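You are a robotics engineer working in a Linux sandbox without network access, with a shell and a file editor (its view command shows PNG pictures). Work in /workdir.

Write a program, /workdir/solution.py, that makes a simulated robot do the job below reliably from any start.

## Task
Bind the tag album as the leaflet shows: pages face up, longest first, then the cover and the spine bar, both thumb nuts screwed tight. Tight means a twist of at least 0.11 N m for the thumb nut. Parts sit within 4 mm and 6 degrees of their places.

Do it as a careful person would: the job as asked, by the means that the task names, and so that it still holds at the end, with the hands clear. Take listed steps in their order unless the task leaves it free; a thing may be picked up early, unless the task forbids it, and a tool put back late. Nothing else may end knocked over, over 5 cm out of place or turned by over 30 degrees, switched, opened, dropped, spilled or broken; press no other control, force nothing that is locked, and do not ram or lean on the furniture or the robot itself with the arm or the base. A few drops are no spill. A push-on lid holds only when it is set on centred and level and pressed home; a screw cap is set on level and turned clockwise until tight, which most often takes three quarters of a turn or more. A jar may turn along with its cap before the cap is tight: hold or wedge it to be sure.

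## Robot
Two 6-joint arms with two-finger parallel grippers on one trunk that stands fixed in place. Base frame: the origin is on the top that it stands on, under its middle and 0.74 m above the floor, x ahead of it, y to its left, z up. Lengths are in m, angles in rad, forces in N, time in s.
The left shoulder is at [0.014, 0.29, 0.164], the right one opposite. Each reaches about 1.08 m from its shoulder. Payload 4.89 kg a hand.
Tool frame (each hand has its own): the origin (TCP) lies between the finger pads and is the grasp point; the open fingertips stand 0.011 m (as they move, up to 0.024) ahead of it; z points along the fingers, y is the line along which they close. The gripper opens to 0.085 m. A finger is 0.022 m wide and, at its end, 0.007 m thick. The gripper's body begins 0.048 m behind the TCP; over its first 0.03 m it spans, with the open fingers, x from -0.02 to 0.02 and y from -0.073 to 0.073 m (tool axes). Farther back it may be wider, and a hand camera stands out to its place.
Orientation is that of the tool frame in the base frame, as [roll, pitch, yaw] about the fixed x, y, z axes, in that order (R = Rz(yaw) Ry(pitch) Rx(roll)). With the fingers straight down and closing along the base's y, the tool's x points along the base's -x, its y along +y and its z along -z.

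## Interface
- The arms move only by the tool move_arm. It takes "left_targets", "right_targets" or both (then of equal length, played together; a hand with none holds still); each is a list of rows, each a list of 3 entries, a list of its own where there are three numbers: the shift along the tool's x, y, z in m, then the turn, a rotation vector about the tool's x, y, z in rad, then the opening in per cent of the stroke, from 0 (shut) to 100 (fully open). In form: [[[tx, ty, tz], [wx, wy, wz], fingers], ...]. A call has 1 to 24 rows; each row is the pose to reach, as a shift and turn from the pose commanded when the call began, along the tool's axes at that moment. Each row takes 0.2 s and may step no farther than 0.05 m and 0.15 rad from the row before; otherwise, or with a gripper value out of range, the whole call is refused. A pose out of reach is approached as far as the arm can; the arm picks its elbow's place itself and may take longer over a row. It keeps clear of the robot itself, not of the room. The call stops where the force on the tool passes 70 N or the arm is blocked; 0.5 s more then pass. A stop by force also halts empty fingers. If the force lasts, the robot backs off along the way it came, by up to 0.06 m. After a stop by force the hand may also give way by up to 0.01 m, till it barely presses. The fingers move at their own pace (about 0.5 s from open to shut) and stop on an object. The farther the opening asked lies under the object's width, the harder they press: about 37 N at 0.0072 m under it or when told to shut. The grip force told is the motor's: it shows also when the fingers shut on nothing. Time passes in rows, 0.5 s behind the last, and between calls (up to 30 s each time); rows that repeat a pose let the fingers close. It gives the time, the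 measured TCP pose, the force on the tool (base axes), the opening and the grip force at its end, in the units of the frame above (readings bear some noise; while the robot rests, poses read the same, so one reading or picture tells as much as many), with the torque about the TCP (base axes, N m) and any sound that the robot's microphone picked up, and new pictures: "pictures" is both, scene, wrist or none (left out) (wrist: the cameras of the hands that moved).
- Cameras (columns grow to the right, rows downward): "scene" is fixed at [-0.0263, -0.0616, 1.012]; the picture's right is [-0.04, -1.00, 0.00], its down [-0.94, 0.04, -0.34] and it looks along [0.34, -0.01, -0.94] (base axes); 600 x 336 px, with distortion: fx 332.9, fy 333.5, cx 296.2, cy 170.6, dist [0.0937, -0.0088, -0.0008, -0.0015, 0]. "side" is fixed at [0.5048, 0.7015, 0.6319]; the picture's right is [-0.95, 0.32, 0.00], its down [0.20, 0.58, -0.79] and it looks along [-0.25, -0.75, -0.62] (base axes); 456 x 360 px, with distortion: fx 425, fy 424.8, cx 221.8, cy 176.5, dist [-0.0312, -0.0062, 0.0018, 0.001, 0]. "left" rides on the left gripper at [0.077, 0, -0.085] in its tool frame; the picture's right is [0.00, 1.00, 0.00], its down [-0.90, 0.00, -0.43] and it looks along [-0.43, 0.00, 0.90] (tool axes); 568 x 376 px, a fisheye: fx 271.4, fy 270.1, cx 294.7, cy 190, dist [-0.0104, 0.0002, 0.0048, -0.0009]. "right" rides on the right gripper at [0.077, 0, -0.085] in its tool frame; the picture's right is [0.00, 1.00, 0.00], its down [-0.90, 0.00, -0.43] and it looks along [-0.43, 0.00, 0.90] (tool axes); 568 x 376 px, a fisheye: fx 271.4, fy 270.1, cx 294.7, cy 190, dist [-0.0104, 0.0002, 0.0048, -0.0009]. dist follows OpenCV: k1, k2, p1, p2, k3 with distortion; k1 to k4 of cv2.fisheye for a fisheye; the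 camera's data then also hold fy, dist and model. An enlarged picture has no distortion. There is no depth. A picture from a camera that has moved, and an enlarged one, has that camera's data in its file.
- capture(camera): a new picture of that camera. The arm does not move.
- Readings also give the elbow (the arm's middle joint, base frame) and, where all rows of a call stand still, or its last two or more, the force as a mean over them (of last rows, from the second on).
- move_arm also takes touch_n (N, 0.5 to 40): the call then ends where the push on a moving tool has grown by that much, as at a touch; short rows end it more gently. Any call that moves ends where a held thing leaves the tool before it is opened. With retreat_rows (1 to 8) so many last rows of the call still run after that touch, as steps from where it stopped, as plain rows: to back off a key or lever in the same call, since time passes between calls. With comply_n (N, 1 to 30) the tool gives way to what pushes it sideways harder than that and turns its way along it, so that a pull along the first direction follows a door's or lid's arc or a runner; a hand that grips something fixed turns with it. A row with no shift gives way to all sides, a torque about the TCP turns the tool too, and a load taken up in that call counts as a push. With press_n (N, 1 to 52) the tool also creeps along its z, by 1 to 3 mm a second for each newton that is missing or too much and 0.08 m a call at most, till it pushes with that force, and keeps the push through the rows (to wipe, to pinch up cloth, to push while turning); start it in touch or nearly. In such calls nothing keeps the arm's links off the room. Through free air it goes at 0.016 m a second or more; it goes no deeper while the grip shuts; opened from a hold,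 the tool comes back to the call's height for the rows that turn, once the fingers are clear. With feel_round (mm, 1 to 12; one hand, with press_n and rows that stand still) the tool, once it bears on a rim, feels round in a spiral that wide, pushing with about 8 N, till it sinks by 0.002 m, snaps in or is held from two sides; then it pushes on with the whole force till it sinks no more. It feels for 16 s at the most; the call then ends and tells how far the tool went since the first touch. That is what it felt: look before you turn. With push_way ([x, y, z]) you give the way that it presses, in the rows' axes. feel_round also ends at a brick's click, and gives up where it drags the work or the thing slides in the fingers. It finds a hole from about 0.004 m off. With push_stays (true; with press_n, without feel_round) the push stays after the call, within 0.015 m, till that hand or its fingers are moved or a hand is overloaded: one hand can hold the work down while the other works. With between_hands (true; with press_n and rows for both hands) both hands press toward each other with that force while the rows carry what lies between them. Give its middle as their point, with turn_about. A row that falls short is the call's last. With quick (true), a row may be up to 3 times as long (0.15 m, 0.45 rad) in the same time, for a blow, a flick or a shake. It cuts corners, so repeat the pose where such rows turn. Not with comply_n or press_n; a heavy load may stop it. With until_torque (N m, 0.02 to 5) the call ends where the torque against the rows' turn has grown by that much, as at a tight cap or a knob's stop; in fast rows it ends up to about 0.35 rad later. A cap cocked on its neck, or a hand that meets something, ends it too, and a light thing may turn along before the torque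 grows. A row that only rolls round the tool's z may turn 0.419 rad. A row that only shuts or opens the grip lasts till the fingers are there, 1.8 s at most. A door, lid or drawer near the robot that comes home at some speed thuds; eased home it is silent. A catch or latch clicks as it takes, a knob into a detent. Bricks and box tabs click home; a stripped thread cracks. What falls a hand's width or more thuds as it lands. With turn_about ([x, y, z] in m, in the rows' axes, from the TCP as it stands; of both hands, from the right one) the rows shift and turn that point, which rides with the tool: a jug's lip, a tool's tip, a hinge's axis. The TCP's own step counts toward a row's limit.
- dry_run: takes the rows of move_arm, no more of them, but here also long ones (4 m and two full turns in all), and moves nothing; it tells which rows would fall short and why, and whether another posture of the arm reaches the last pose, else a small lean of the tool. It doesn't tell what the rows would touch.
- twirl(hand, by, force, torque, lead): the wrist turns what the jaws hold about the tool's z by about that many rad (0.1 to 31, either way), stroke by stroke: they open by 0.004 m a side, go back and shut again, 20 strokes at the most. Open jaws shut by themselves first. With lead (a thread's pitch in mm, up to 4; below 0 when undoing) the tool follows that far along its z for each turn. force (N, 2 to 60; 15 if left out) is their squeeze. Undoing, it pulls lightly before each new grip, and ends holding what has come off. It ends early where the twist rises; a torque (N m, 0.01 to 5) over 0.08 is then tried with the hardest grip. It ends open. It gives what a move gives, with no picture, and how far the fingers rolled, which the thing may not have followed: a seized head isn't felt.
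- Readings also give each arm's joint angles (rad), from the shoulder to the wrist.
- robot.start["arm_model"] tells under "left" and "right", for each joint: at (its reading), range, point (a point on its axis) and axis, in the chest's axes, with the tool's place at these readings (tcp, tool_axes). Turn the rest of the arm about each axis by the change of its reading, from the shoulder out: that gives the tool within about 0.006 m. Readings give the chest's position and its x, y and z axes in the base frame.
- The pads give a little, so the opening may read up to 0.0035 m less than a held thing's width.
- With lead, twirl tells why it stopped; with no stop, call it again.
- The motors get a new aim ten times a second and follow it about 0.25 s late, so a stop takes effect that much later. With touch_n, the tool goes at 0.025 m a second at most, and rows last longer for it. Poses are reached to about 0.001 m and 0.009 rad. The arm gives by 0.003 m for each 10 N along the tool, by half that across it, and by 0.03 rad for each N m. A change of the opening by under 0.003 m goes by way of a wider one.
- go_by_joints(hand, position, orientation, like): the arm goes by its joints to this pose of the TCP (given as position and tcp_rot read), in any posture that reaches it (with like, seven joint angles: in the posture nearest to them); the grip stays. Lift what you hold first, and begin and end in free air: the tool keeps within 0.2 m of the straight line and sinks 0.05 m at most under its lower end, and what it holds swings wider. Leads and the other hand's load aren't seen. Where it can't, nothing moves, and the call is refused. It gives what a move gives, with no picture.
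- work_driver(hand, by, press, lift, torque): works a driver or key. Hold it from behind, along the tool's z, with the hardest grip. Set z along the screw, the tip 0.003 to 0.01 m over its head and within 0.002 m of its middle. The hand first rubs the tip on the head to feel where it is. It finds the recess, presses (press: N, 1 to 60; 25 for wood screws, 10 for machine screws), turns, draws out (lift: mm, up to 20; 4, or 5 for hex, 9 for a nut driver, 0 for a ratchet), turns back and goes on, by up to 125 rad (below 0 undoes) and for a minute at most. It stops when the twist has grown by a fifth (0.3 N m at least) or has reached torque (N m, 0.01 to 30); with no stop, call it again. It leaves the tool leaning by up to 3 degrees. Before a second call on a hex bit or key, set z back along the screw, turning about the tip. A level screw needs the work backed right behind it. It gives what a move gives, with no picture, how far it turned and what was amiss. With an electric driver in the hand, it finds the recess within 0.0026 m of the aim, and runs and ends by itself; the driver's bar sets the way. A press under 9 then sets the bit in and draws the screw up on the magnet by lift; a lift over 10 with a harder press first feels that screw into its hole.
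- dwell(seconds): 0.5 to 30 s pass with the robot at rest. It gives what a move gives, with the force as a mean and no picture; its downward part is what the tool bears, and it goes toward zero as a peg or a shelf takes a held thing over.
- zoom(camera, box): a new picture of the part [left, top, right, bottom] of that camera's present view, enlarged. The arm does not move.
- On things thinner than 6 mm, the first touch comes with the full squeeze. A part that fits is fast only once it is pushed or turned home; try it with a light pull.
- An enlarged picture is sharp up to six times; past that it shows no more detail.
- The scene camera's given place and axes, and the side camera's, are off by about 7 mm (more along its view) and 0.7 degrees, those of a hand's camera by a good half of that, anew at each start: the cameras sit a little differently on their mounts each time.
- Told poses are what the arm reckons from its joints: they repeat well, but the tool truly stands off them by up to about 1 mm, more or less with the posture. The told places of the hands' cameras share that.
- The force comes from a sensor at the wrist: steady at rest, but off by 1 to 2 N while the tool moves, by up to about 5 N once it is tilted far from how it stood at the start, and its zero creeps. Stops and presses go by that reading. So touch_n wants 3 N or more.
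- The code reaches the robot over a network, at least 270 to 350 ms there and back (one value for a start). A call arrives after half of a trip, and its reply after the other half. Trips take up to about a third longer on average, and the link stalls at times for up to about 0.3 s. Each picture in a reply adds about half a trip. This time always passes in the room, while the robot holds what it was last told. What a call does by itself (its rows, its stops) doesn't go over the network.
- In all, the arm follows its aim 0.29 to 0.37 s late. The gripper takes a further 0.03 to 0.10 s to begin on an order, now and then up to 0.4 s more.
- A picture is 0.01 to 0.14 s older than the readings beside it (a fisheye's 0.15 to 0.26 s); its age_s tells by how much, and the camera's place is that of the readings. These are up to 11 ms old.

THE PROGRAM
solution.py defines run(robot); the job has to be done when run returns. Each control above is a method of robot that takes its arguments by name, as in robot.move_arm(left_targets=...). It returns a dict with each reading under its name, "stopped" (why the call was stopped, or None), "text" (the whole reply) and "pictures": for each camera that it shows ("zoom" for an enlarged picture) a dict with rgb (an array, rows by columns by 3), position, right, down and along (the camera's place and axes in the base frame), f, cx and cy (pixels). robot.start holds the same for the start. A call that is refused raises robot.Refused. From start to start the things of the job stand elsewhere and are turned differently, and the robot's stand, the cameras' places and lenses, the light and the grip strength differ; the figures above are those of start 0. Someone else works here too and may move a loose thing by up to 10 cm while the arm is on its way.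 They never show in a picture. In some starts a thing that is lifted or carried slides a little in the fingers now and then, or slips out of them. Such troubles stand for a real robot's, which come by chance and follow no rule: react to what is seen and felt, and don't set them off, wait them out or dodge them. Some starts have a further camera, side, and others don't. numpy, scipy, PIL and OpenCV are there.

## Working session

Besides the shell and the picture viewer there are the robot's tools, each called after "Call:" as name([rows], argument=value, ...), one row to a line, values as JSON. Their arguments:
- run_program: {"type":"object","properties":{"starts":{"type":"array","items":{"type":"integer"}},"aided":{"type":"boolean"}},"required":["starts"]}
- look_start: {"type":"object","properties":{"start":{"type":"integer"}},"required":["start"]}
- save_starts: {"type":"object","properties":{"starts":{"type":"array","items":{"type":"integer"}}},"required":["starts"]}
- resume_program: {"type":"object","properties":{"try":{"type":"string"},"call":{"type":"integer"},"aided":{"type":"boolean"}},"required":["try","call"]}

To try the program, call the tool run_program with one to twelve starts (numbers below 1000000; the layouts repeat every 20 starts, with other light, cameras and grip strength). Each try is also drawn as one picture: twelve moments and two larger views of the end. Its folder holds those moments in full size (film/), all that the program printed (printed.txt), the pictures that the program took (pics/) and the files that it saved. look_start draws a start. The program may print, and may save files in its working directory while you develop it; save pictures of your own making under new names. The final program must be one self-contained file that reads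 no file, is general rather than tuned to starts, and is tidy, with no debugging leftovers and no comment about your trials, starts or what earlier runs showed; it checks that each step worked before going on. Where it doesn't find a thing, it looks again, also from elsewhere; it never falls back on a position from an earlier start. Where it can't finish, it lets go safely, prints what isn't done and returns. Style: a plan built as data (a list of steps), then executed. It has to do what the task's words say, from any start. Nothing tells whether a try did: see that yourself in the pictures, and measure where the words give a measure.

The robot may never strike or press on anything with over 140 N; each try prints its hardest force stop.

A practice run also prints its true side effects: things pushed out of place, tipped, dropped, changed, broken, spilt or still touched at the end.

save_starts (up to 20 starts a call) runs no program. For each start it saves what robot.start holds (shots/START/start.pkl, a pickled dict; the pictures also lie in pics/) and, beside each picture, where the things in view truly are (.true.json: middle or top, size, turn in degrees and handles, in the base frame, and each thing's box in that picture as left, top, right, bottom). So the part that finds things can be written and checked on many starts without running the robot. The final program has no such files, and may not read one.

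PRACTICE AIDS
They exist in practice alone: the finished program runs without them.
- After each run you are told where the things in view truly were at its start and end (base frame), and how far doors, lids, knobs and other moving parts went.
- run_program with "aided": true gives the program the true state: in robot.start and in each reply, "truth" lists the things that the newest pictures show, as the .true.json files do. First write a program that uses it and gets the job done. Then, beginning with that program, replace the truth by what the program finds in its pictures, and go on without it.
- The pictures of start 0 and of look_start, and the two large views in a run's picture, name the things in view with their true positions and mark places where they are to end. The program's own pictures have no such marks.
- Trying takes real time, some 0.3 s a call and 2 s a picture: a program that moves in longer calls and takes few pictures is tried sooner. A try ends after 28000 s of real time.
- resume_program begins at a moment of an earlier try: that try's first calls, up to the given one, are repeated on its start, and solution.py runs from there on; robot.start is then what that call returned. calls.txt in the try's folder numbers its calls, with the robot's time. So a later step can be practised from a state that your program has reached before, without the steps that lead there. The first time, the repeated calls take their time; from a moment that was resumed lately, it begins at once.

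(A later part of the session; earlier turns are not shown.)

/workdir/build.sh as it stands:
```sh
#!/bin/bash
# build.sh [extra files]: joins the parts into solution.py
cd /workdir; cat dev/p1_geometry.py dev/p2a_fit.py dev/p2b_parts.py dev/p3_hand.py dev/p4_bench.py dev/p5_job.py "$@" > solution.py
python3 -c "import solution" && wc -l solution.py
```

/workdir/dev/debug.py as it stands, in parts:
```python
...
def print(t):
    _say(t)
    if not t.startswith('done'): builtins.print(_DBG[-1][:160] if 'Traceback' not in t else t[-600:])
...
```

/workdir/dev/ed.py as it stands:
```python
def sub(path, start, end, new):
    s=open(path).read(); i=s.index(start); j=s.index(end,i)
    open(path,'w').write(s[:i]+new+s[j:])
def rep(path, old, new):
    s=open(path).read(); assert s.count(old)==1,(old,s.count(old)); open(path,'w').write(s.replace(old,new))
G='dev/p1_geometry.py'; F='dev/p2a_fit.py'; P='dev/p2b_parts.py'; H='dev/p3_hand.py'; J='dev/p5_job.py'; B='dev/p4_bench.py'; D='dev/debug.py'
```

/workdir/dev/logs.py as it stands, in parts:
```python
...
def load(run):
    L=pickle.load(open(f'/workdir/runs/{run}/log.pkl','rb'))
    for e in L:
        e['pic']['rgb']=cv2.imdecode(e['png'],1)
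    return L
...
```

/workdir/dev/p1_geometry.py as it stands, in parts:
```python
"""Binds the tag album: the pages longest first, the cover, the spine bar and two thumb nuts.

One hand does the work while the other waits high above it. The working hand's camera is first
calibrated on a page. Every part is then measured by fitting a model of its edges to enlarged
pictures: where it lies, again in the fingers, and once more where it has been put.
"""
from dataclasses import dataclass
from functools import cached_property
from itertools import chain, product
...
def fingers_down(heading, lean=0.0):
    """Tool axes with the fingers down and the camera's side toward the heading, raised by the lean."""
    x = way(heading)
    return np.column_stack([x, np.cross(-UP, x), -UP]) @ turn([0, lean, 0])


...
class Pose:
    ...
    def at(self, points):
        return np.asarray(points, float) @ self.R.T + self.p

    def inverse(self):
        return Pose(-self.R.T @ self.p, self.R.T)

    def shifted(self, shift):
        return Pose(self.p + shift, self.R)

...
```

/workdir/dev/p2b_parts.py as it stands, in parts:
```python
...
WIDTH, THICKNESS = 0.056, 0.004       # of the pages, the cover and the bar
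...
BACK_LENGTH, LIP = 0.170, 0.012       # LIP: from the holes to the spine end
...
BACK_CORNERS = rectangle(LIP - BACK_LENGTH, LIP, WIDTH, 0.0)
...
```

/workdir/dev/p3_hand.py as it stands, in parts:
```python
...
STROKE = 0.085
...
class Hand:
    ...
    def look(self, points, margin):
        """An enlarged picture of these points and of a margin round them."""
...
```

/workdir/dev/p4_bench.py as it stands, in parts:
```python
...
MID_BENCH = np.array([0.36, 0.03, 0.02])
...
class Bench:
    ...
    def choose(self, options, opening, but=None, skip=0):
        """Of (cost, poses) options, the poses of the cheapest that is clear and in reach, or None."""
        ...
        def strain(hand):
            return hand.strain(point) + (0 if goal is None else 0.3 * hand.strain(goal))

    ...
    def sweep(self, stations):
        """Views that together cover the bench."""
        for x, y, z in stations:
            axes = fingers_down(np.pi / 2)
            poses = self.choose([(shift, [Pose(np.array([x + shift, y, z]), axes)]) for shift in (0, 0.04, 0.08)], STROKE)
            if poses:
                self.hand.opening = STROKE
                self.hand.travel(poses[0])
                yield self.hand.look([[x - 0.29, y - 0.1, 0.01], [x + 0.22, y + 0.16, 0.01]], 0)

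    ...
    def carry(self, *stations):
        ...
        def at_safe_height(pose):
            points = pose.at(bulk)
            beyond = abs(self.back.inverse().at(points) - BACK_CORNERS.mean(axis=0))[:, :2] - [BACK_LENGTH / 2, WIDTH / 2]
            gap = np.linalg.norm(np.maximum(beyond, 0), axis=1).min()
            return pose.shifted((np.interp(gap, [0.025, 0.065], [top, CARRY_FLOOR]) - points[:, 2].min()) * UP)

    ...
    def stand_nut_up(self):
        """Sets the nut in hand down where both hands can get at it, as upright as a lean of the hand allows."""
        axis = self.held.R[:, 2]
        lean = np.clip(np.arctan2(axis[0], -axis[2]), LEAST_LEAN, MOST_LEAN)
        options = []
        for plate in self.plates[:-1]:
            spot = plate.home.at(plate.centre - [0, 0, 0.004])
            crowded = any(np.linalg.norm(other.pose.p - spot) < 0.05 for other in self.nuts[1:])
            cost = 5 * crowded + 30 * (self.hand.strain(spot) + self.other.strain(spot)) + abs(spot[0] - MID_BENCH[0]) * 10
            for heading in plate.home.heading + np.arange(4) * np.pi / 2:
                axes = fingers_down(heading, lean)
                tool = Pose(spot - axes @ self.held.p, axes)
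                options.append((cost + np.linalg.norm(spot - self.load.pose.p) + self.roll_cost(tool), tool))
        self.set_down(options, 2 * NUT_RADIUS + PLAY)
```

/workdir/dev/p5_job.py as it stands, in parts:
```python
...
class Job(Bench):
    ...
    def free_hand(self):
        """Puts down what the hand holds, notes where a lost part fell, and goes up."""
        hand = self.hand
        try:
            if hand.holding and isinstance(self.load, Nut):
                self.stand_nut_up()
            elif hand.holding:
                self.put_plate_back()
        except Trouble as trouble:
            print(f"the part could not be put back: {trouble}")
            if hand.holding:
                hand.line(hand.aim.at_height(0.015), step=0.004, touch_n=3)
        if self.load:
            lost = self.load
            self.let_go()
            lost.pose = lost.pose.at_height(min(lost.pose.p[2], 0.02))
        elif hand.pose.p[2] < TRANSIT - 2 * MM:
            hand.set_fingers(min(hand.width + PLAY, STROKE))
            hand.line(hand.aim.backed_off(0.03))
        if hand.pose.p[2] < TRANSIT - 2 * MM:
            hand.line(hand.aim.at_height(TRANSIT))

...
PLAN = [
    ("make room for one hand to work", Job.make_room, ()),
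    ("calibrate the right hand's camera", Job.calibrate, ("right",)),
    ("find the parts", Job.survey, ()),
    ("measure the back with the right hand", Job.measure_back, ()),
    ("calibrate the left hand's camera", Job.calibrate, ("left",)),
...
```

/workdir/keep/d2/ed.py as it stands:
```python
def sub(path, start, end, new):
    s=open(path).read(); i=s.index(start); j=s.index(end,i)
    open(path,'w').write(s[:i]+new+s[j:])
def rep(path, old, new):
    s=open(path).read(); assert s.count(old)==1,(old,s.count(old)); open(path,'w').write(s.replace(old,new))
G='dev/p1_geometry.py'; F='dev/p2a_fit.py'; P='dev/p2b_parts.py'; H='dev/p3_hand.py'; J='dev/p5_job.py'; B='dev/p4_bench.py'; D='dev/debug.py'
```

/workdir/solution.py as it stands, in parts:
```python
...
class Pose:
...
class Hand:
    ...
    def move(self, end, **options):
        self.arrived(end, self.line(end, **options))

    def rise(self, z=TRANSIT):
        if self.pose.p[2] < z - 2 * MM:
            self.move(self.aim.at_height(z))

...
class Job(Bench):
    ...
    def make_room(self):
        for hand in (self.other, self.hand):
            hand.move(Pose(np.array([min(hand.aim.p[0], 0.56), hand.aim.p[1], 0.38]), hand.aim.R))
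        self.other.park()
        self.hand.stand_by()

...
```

```bash
cd /workdir && ls runs/023_start0 runs/023_start0/film; cat > /tmp/t7.py <<'E'
import pickle,sys
for run in sys.argv[1:]:
    L=pickle.load(open(f'runs/{run}/log.pkl','rb'))
    last=None
    for e in L:
        for t in e['truth'] or []:
            if 'leaflet' in t['name']:
                c=(t['centre'],t['yaw'],t.get('tilt'))
                if c!=last: print(run,e['tag'],e['hand'],c); last=c
E
python3 /tmp/t7.py 023_start0 022_start0 022_start9 022_start15 022_start6 023_start4; sed -n 1,400p runs/023_start0/dbg.txt | cut -c1-170 | sed -n 18,140p
```

```text
runs/023_start0:
calls.txt
dbg.txt
film
film.png
log.pkl
pics
printed.txt
solution.py

runs/023_start0/film:
00_0s.png
01_22s.png
02_51s.png
03_75s.png
04_100s.png
05_126s.png
06_162s.png
07_208s.png
08_258s.png
09_327s.png
10_407s.png
11_495s.png
023_start0 0 search/view_round/view_of right ([0.567, 0.045, 0.133], -90.0, 0)
022_start0 0 search/view_round/view_of right ([0.567, 0.045, 0.133], -90.0, 0)
022_start9 0 search/view_round/view_of right ([0.572, 0.029, 0.133], -90.0, 0)
022_start15 0 search/view_round/view_of right ([0.57, 0.095, 0.133], -90.0, 0)
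022_start6 0 search/view_round/view_of right ([0.62, 0.095, 0.133], -90.0, 0)
023_start4 0 search/view_round/view_of right ([0.62, 0.095, 0.133], -90.0, 0)
[139s #93] pic25 the 160 mm page [274.9 118.3  69.1] hd 90.2 tilt 0.2 sup 0.91 err [ 0.1  0.2 -1. ] true yaw -90.0 tilt 0
[144s #95] STOP move_arm stopped in row 6 (left hand): TOUCH li [0.2753 0.0501 0.056 ] w 0.0561
[146s #96] let_go tcp [275.3  50.5  56. ] hd 90.2 tilt 179.7 held [67.6  0.2  9.5] hd -0.0 tilt 179.9
[149s #99] view_album back [275.  118.4  13.4] hd 90.2 tilt 0.0 sup 0.82
[149s #99] pic26 the 160 mm page [275.2 118.3  17.7] hd 90.2 tilt 0.6 sup 0.88 err [ 0.5  0.3 -0.4] true yaw -90.0 tilt 0
[149s #99] done: put page 1 on the posts
[162s #104] view_album back [275.  118.9  13.7] hd 90.0 tilt 0.0 sup 0.86
[162s #104] change_hands right
[166s #107] pic28 the 149 mm page [305.  324.1  20.6] hd 90.0 tilt 0.0 sup 0.97 err [-0.   1.4 -0.4] true yaw -90.0 tilt 0
[174s #112] grip tcp [305.3 261.   29.5] hd 90.2 tilt 179.9 w 0.0561 F 21.8 held [63.1 -0.1  8.9] hd 0.2 tilt 179.9
[179s #114] carry tcp [275.7  56.3  78. ] hd 90.2 tilt 179.9
[179s #115] pic29 the 149 mm page [275.4 119.6  69. ] hd 90.0 tilt 0.6 sup 0.88 err [-0.6  1.9 -1. ] true yaw -90.0 tilt 1
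[185s #117] STOP move_arm stopped in row 10 (right hand): TOUCH  [0.2751 0.0559 0.0378] w 0.0561
[186s #118] let_go tcp [275.2  55.9  37.9] hd 90.2 tilt 179.6 held [63.3 -0.1  9. ] hd 0.2 tilt 179.5
[189s #121] view_album back [275.3 119.   13.7] hd 90.0 tilt 0.0 sup 0.86
[189s #121] pic30 the 149 mm page [274.9 118.9  21.2] hd 90.1 tilt 0.2 sup 0.90 err [-0.   1.2 -0.6] true yaw -90.0 tilt 0
[189s #121] done: put page 2 on the posts
[193s #124] pic31 the 139 mm page [ 405.  -110.7   20.1] hd 89.9 tilt 0.2 sup 0.94 err [-0.1  1.7 -0.8] true yaw -90.0 tilt 0
[202s #129] grip tcp [ 405.1 -168.6   29.3] hd 90.2 tilt 179.8 w 0.0555 F 21.9 held [57.9  0.1  9. ] hd 0.3 tilt 179.8
[208s #131] carry tcp [275.3  61.2  79.1] hd 90.2 tilt 179.7
[208s #132] pic32 the 139 mm page [274.7 118.5  70. ] hd 90.2 tilt 0.5 sup 0.89 err [-0.2  0.9 -1.1] true yaw -90.0 tilt 0
[214s #134] STOP move_arm stopped in row 9 (right hand): TOUCH l [0.2758 0.062  0.0418] w 0.0555
[215s #135] let_go tcp [275.7  61.9  41.9] hd 90.2 tilt 179.7 held [57.4 -0.4  9. ] hd 0.1 tilt 179.8
[218s #138] view_album back [275.3 119.   13.7] hd 89.9 tilt 0.0 sup 0.94
[218s #138] pic33 the 139 mm page [275.5 119.4  25.2] hd 90.1 tilt 0.2 sup 0.89 err [-0.3  1.8 -0.6] true yaw -90.0 tilt 0
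[218s #138] done: put page 3 on the posts
[222s #141] pic34 the 130 mm page [204.9 314.1  20.5] hd 90.0 tilt 0.1 sup 0.94 err [-0.1  1.  -0.3] true yaw -90.0 tilt 0
[230s #146] grip tcp [204.9 261.1  29.9] hd 90.2 tilt 179.9 w 0.0561 F 21.7 held [53.   0.2  9.4] hd 0.2 tilt 179.8
[239s #150] carry tcp [ 406.1 -171.3   51.3] hd 90.2 tilt 179.8
[242s #151] STOP move_arm stopped in row 8 (right hand): TOUCH l [ 0.4063 -0.171   0.0296] w 0.0561
[243s #152] let_go tcp [ 405.1 -171.1   29.7] hd 89.7 tilt 179.9 held [53.   0.2  9.4] hd 0.2 tilt 179.8
[245s #153] put_plate_back 
[246s #156] pic35 the 130 mm page [ 405.4 -118.    19.9] hd 90.1 tilt 0.3 sup 0.93 err [-0.5  0.9 -0.8] true yaw -90.0 tilt 0
[262s #163] grip tcp [ 405.7 -228.9   30.8] hd -90.0 tilt 156.9 w 0.0561 F 21.8 held [-97.8   0.3  53.5] hd 179.9 tilt 156.6
[270s #165] STOP move_arm stopped in row 11 (right hand): TOUCH  [ 0.4062 -0.2426  0.1267] w 0.0561
[276s #167] let_go tcp [ 405.3 -128.5   35.7] hd -89.6 tilt 179.3 held [-97.8   0.3  53.5] hd 179.9 tilt 156.6
[277s #168] turn_over 
[285s #172] pic36 the 130 mm page [ 405.5 -217.8   16.3] hd -89.7 tilt 179.9 sup 0.88 err [-0.7  1.3 -0.8] true yaw 90.0 tilt 180
[299s #178] grip tcp [ 405.6 -164.7   29.4] hd -89.5 tilt 179.7 w 0.0561 F 21.3 held [53.1  0.6 13.1] hd 0.2 tilt 0.4
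[307s #181] carry tcp [203.4 261.1  51.2] hd 89.8 tilt 179.7
[309s #182] STOP move_arm stopped in row 8 (right hand): TOUCH l [0.2035 0.2615 0.0295] w 0.0561
[311s #183] let_go tcp [203.4 261.5  29.4] hd 89.8 tilt 179.7 held [53.1  0.6 13.1] hd 0.2 tilt 0.4
[313s #184] put_plate_back 
[313s #184] done: spoil
[314s #187] pic37 the 130 mm page [203.  316.5  16.1] hd 89.8 tilt 178.8 sup 0.92 err [-0.2  0.4 -0.8] true yaw -90.0 tilt 180
[314s #189] choose: tried 2 None
[314s #189] trouble (put page 4 on the posts): the 130 mm page is out of the right hand's reach
[318s #191] view_album back [275.4 119.1  13.7] hd 90.0 tilt 0.0 sup 0.85
[331s #196] view_album back [274.8 118.6  13.4] hd 90.1 tilt 0.0 sup 0.80
[331s #196] change_hands left
[331s #200] choose: tried 4 [289.2 213.1  95. ] hd 149.8 tilt 180.0
[335s #202] pic40 the 130 mm page [202.9 316.1  16.6] hd 89.9 tilt 179.7 sup 0.92 err [-0.2 -0.  -0.6] true yaw -90.0 tilt 180
[335s #203] choose: tried 1 None
[335s #203] trouble (put page 4 on the posts): the 130 mm page is out of the left hand's reach
[339s #205] view_album back [275.3 118.8  13.4] hd 90.1 tilt 0.0 sup 0.78
[352s #210] view_album back [275.3 118.9  13.7] hd 90.0 tilt 0.0 sup 0.84
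[352s #210] change_hands right
[355s #213] pic43 the 130 mm page [203.5 316.6  16.4] hd 89.8 tilt 179.0 sup 0.91 err [ 0.3  0.5 -0.6] true yaw -90.0 tilt 180
[364s #218] grip tcp [203.7 264.   29.4] hd 89.6 tilt 180.0 w 0.0561 F 21.8 held [52.6 -0.6 13. ] hd -0.1 tilt 1.0
[372s #222] carry tcp [ 406.8 -170.2   51.2] hd 89.6 tilt 179.2
[375s #223] STOP move_arm stopped in row 8 (right hand): TOUCH l [ 0.4065 -0.1702  0.0294] w 0.0561
[377s #224] let_go tcp [ 406.3 -170.3   29.3] hd 89.6 tilt 178.8 held [52.6 -0.6 13. ] hd -0.1 tilt 1.0
[378s #225] put_plate_back 
[380s #228] pic44 the 130 mm page [ 406.1 -118.    16. ] hd 89.6 tilt 179.3 sup 0.89 err [-0.3  0.9 -0.8] true yaw -90.0 tilt 180
[396s #235] grip tcp [ 405.6 -228.7   30.7] hd -90.4 tilt 157.2 w 0.0561 F 22.2 held [-96.4   0.4  56.4] hd 180.0 tilt 23.0
[403s #237] STOP move_arm stopped in row 11 (right hand): TOUCH  [ 0.405  -0.243   0.1267] w 0.0561
[409s #239] let_go tcp [ 406.6 -128.9   36. ] hd -90.4 tilt 179.8 held [-96.4   0.4  56.4] hd 180.0 tilt 23.0
[411s #240] turn_over 
[419s #244] pic45 the 130 mm page [ 405.5 -218.7   20.4] hd -90.5 tilt 0.2 sup 0.92 err [-0.1  1.4 -0.8] true yaw 90.0 tilt 0
[433s #250] grip tcp [ 406.1 -165.5   29.4] hd -90.5 tilt 179.8 w 0.0561 F 22.1 held [53.2  0.1  9. ] hd -0.1 tilt 179.8
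[444s #253] carry tcp [274.5  65.8  77.9] hd 89.9 tilt 179.8
[444s #254] pic46 the 130 mm page [274.3 120.6  68.6] hd 89.9 tilt 0.5 sup 0.89 err [ 0.2  0.5 -1.1] true yaw -90.0 tilt 0
[449s #256] STOP move_arm stopped in row 8 (right hand): TOUCH l [0.2757 0.0641 0.0456] w 0.0561
[451s #257] let_go tcp [275.7  64.1  45.5] hd 89.9 tilt 179.8 held [54.8 -0.3  9.1] hd -0.0 tilt 179.8
[454s #260] view_album back [275.4 119.1  13.7] hd 89.9 tilt 0.0 sup 0.89
[454s #260] pic47 the 130 mm page [275.6 118.9  29.2] hd 89.9 tilt 0.2 sup 0.89 err [ 0.4  0.8 -0.7] true yaw -90.0 tilt 0
[454s #260] done: put page 4 on the posts
[467s #265] view_album back [275.1 118.6  13.4] hd 90.1 tilt 0.0 sup 0.65
[467s #265] change_hands left
[471s #268] pic49 the 120 mm page [ 305.  -121.1   20.4] hd 90.1 tilt 0.1 sup 0.93 err [ 0.1  1.  -0.6] true yaw -90.0 tilt 0
[479s #273] grip tcp [ 305.  -169.1   29.4] hd 90.0 tilt 179.9 w 0.0555 F 21.7 held [48.  0.  9.] hd -0.1 tilt 179.9
[485s #275] carry tcp [274.7  71.1  77.5] hd 90.0 tilt 179.9
[485s #276] pic50 the 120 mm page [275.  118.8  68.6] hd 90.1 tilt 0.1 sup 0.88 err [ 0.1  0.9 -0.4] true yaw -90.0 tilt 0
[490s #278] STOP move_arm stopped in row 7 (left hand): TOUCH li [0.2751 0.0708 0.0492] w 0.0555
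[492s #279] let_go tcp [275.1  70.8  49.2] hd 90.0 tilt 179.9 held [47.7  0.3  8.9] hd -0.1 tilt 179.9
[494s #282] view_album back [275.2 118.6  13.4] hd 90.1 tilt 0.0 sup 0.64
[494s #282] pic51 the 120 mm page [274.9 118.9  33.5] hd 90.1 tilt 0.1 sup 0.88 err [-0.   1.  -0.5] true yaw -90.0 tilt 0
[494s #282] done: put page 5 on the posts
```

```bash
cd /workdir && python3 - <<'E'
import pickle,json,glob,numpy as np
for s in range(20):
    d=pickle.load(open(f'shots/{s}/start.pkl','rb'))
    f=glob.glob(f'shots/{s}/**/*scene*.true.json',recursive=True)[0]
    T=json.load(open(f)); T=T if isinstance(T,list) else T.get('things',T)
    lf=[t for t in T if 'leaflet' in t['name']]
    print(s,d['left_position'],d['right_position'],[(t['centre'],t['size'],t.get('yaw')) for t in lf])
E
head -12 runs/022_start9/calls.txt; head -8 runs/022_start9/dbg.txt
```

```text
0 [0.6433, 0.0719, 0.256] [0.5054, -0.4134, 0.3175] [([0.57, 0.045, 0.133], [0.42, 0.193, 0.265], -90.0)]
1 [0.6186, 0.2182, 0.2621] [0.4789, -0.2917, 0.2609] [([0.62, 0.095, 0.133], [0.42, 0.193, 0.265], -90.0)]
2 [0.6432, 0.0745, 0.2489] [0.4725, -0.3588, 0.2624] [([0.62, 0.045, 0.133], [0.42, 0.193, 0.265], -90.0)]
3 [0.5101, 0.2337, 0.2878] [0.6054, -0.3483, 0.2848] [([0.62, 0.095, 0.133], [0.42, 0.193, 0.265], -90.0)]
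4 [0.5241, 0.2004, 0.3325] [0.572, -0.2746, 0.3048] [([0.62, 0.095, 0.133], [0.42, 0.193, 0.265], -90.0)]
5 [0.5882, 0.2126, 0.3158] [0.4663, -0.3118, 0.2934] [([0.62, 0.095, 0.133], [0.42, 0.193, 0.265], -90.0)]
6 [0.5032, 0.2487, 0.3047] [0.5264, -0.193, 0.2711] [([0.62, 0.095, 0.133], [0.42, 0.193, 0.265], -90.0)]
7 [0.5265, 0.1932, 0.3504] [0.5692, -0.3119, 0.3433] [([0.62, 0.095, 0.133], [0.42, 0.193, 0.265], -90.0)]
8 [0.5194, 0.2111, 0.2443] [0.5523, -0.28, 0.3487] [([0.62, 0.095, 0.133], [0.42, 0.193, 0.265], -90.0)]
9 [0.5854, 0.1532, 0.2932] [0.459, -0.323, 0.2886] [([0.572, 0.029, 0.133], [0.42, 0.193, 0.265], -90.0)]
10 [0.5204, 0.2108, 0.3324] [0.5715, -0.1989, 0.2591] [([0.62, 0.095, 0.133], [0.42, 0.193, 0.265], -90.0)]
11 [0.6562, 0.2853, 0.2774] [0.5514, -0.2615, 0.26] [([0.62, 0.095, 0.133], [0.42, 0.193, 0.265], -90.0)]
12 [0.591, 0.1944, 0.2811] [0.4776, -0.2951, 0.2937] [([0.62, 0.095, 0.133], [0.42, 0.193, 0.265], -90.0)]
13 [0.5422, 0.1434, 0.3029] [0.6513, -0.3129, 0.3217] [([0.62, 0.095, 0.133], [0.42, 0.193, 0.265], -90.0)]
14 [0.592, 0.233, 0.3314] [0.65, -0.2599, 0.2533] [([0.62, 0.095, 0.133], [0.42, 0.193, 0.265], -90.0)]
15 [0.5647, 0.2869, 0.2738] [0.6278, -0.3415, 0.2665] [([0.57, 0.095, 0.133], [0.42, 0.193, 0.265], -90.0)]
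16 [0.6372, 0.1927, 0.2608] [0.4533, -0.3305, 0.2519] [([0.62, 0.095, 0.133], [0.42, 0.193, 0.265], -90.0)]
17 [0.5582, 0.0572, 0.3021] [0.6013, -0.4538, 0.3221] [([0.62, -0.005, 0.133], [0.42, 0.193, 0.265], -90.0)]
18 [0.5443, 0.1362, 0.3004] [0.6075, -0.2613, 0.2969] [([0.62, 0.095, 0.133], [0.42, 0.193, 0.265], -90.0)]
19 [0.5474, 0.1239, 0.3363] [0.5004, -0.2533, 0.2986] [([0.62, 0.095, 0.133], [0.42, 0.193, 0.265], -90.0)]
1 1.6 s move_arm
2 3.4 s move_arm
3 5.6 s move_arm
4 8.1 s move_arm
5 10.1 s move_arm
6 10.4 s dry_run
7 14.0 s move_arm
8 14.4 s capture
9 14.8 s zoom
10 15.8 s dry_run
11 17.2 s move_arm
12 17.5 s zoom
[10s #5] done: make room for one hand to work
[36s #27] calib 6 [ 3.39 -3.76 -4.56] [ 0.17 -0.19  0.28] misfit 0.07
[36s #27] done: calibrate the right hand's camera
[44s #31] pic7 the bar None sup 0.68 
[48s #34] pic8 the bar [193.6  95.1  17.4] hd -0.1 tilt 5.4 sup 0.87 err [-1.6  0.2 -3.6] true yaw 0.0 tilt 0
[57s #40] note_nuts [[247.0, 168.0, 12.0], [89.0, 8.0, 7.0]]
[57s #40] done: find the parts
[64s #46] view_album back [274.7 117.7  13.3] hd 90.2 tilt 0.0 sup 0.91
```

View /workdir/runs/022_start9/film/00_0s.png

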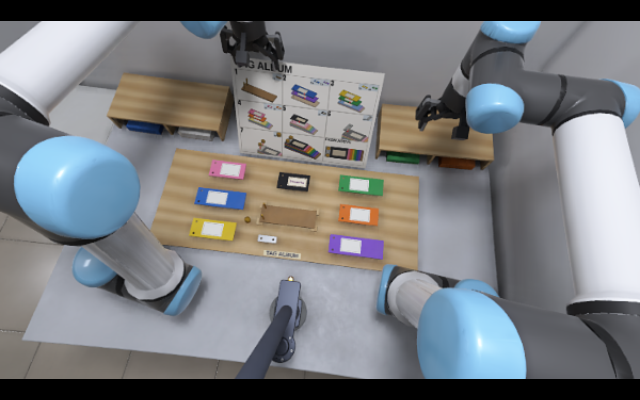

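```bash
cd /workdir && python3 - <<'E'
exec(open('dev/ed.py').read())
rep(J,'''        for hand in (self.other, self.hand):
            hand.move(Pose(''','''        for hand in (self.other, self.hand):
            hand.rise(0.33)
            hand.move(Pose(''')
E
./build.sh; awk 'length>120{print FILENAME": "FNR": "length}' dev/p*.py; python3 -m pyflakes solution.py 2>&1 | head; python3 - <<'E'
import re
s=open('/workdir/solution.py').read()
names=set(re.findall(r'^\s*def (\w+)',s,re.M))|set(n for l in re.findall(r'^([A-Z_, ]+) = ',s,re.M) for n in l.replace(' ','').split(','))
print([n for n in names if len(re.findall(r'\b'+n+r'\b',s))<2])
E
```

```text
1634 solution.py
dev/p4_bench.py: 136: 122
dev/p4_bench.py: 282: 122
dev/p4_bench.py: 320: 123
python3.13: No module named pyflakes
['__matmul__', 'run', '__str__']
```

```bash
cd /workdir && python3 - <<'E'
exec(open('dev/ed.py').read())
rep(B,'''            axes = fingers_down(np.pi / 2)
            poses = self.choose([(shift, [Pose(np.array([x + shift, y, z]), axes)]) for shift in (0, 0.04, 0.08)], STROKE)
''','''            station = Pose(np.array([x, y, z]), fingers_down(np.pi / 2))
            poses = self.choose([(shift, [station.shifted([shift, 0, 0])]) for shift in (0, 0.04, 0.08)], STROKE)
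''')
rep(B,'''            beyond = abs(self.back.inverse().at(points) - BACK_CORNERS.mean(axis=0))[:, :2] - [BACK_LENGTH / 2, WIDTH / 2]
            gap = np.linalg.norm(np.maximum(beyond, 0), axis=1).min()
''','''            off = abs(self.back.inverse().at(points) - BACK_CORNERS.mean(axis=0))[:, :2]
            gap = np.linalg.norm(np.maximum(off - [BACK_LENGTH / 2, WIDTH / 2], 0), axis=1).min()
''')
rep(B,'''            cost = 5 * crowded + 30 * (self.hand.strain(spot) + self.other.strain(spot)) + abs(spot[0] - MID_BENCH[0]) * 10
''','''            strain = self.hand.strain(spot) + self.other.strain(spot)
            cost = 5 * crowded + 30 * strain + 10 * abs(spot[0] - MID_BENCH[0])
''')
rep(J,"        except Trouble as trouble:\n            print(f\"trouble ({title})","        except (Trouble, cv2.error, np.linalg.LinAlgError) as trouble:\n            print(f\"trouble ({title})")
sub(G,'"""Binds the tag album','from dataclasses','''"""Binds the tag album: the pages longest first, the cover, the spine bar and two thumb nuts.

Whichever hand is better placed does the work while the other waits high above it. Each hand's
camera is first calibrated on a label. Every part is then measured by fitting a model of its edges
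to enlarged pictures: where it lies, again in the fingers, and once more where it has been put.
The steps are listed in PLAN at the end; one that runs into trouble is taken up again from a fresh look.
"""
''')
E
./build.sh; awk 'length>120{print FILENAME": "FNR": "length}' dev/p*.py; mkdir -p keep/d3; cp dev/p*.py keep/d3/
```

```text
1636 solution.py
```

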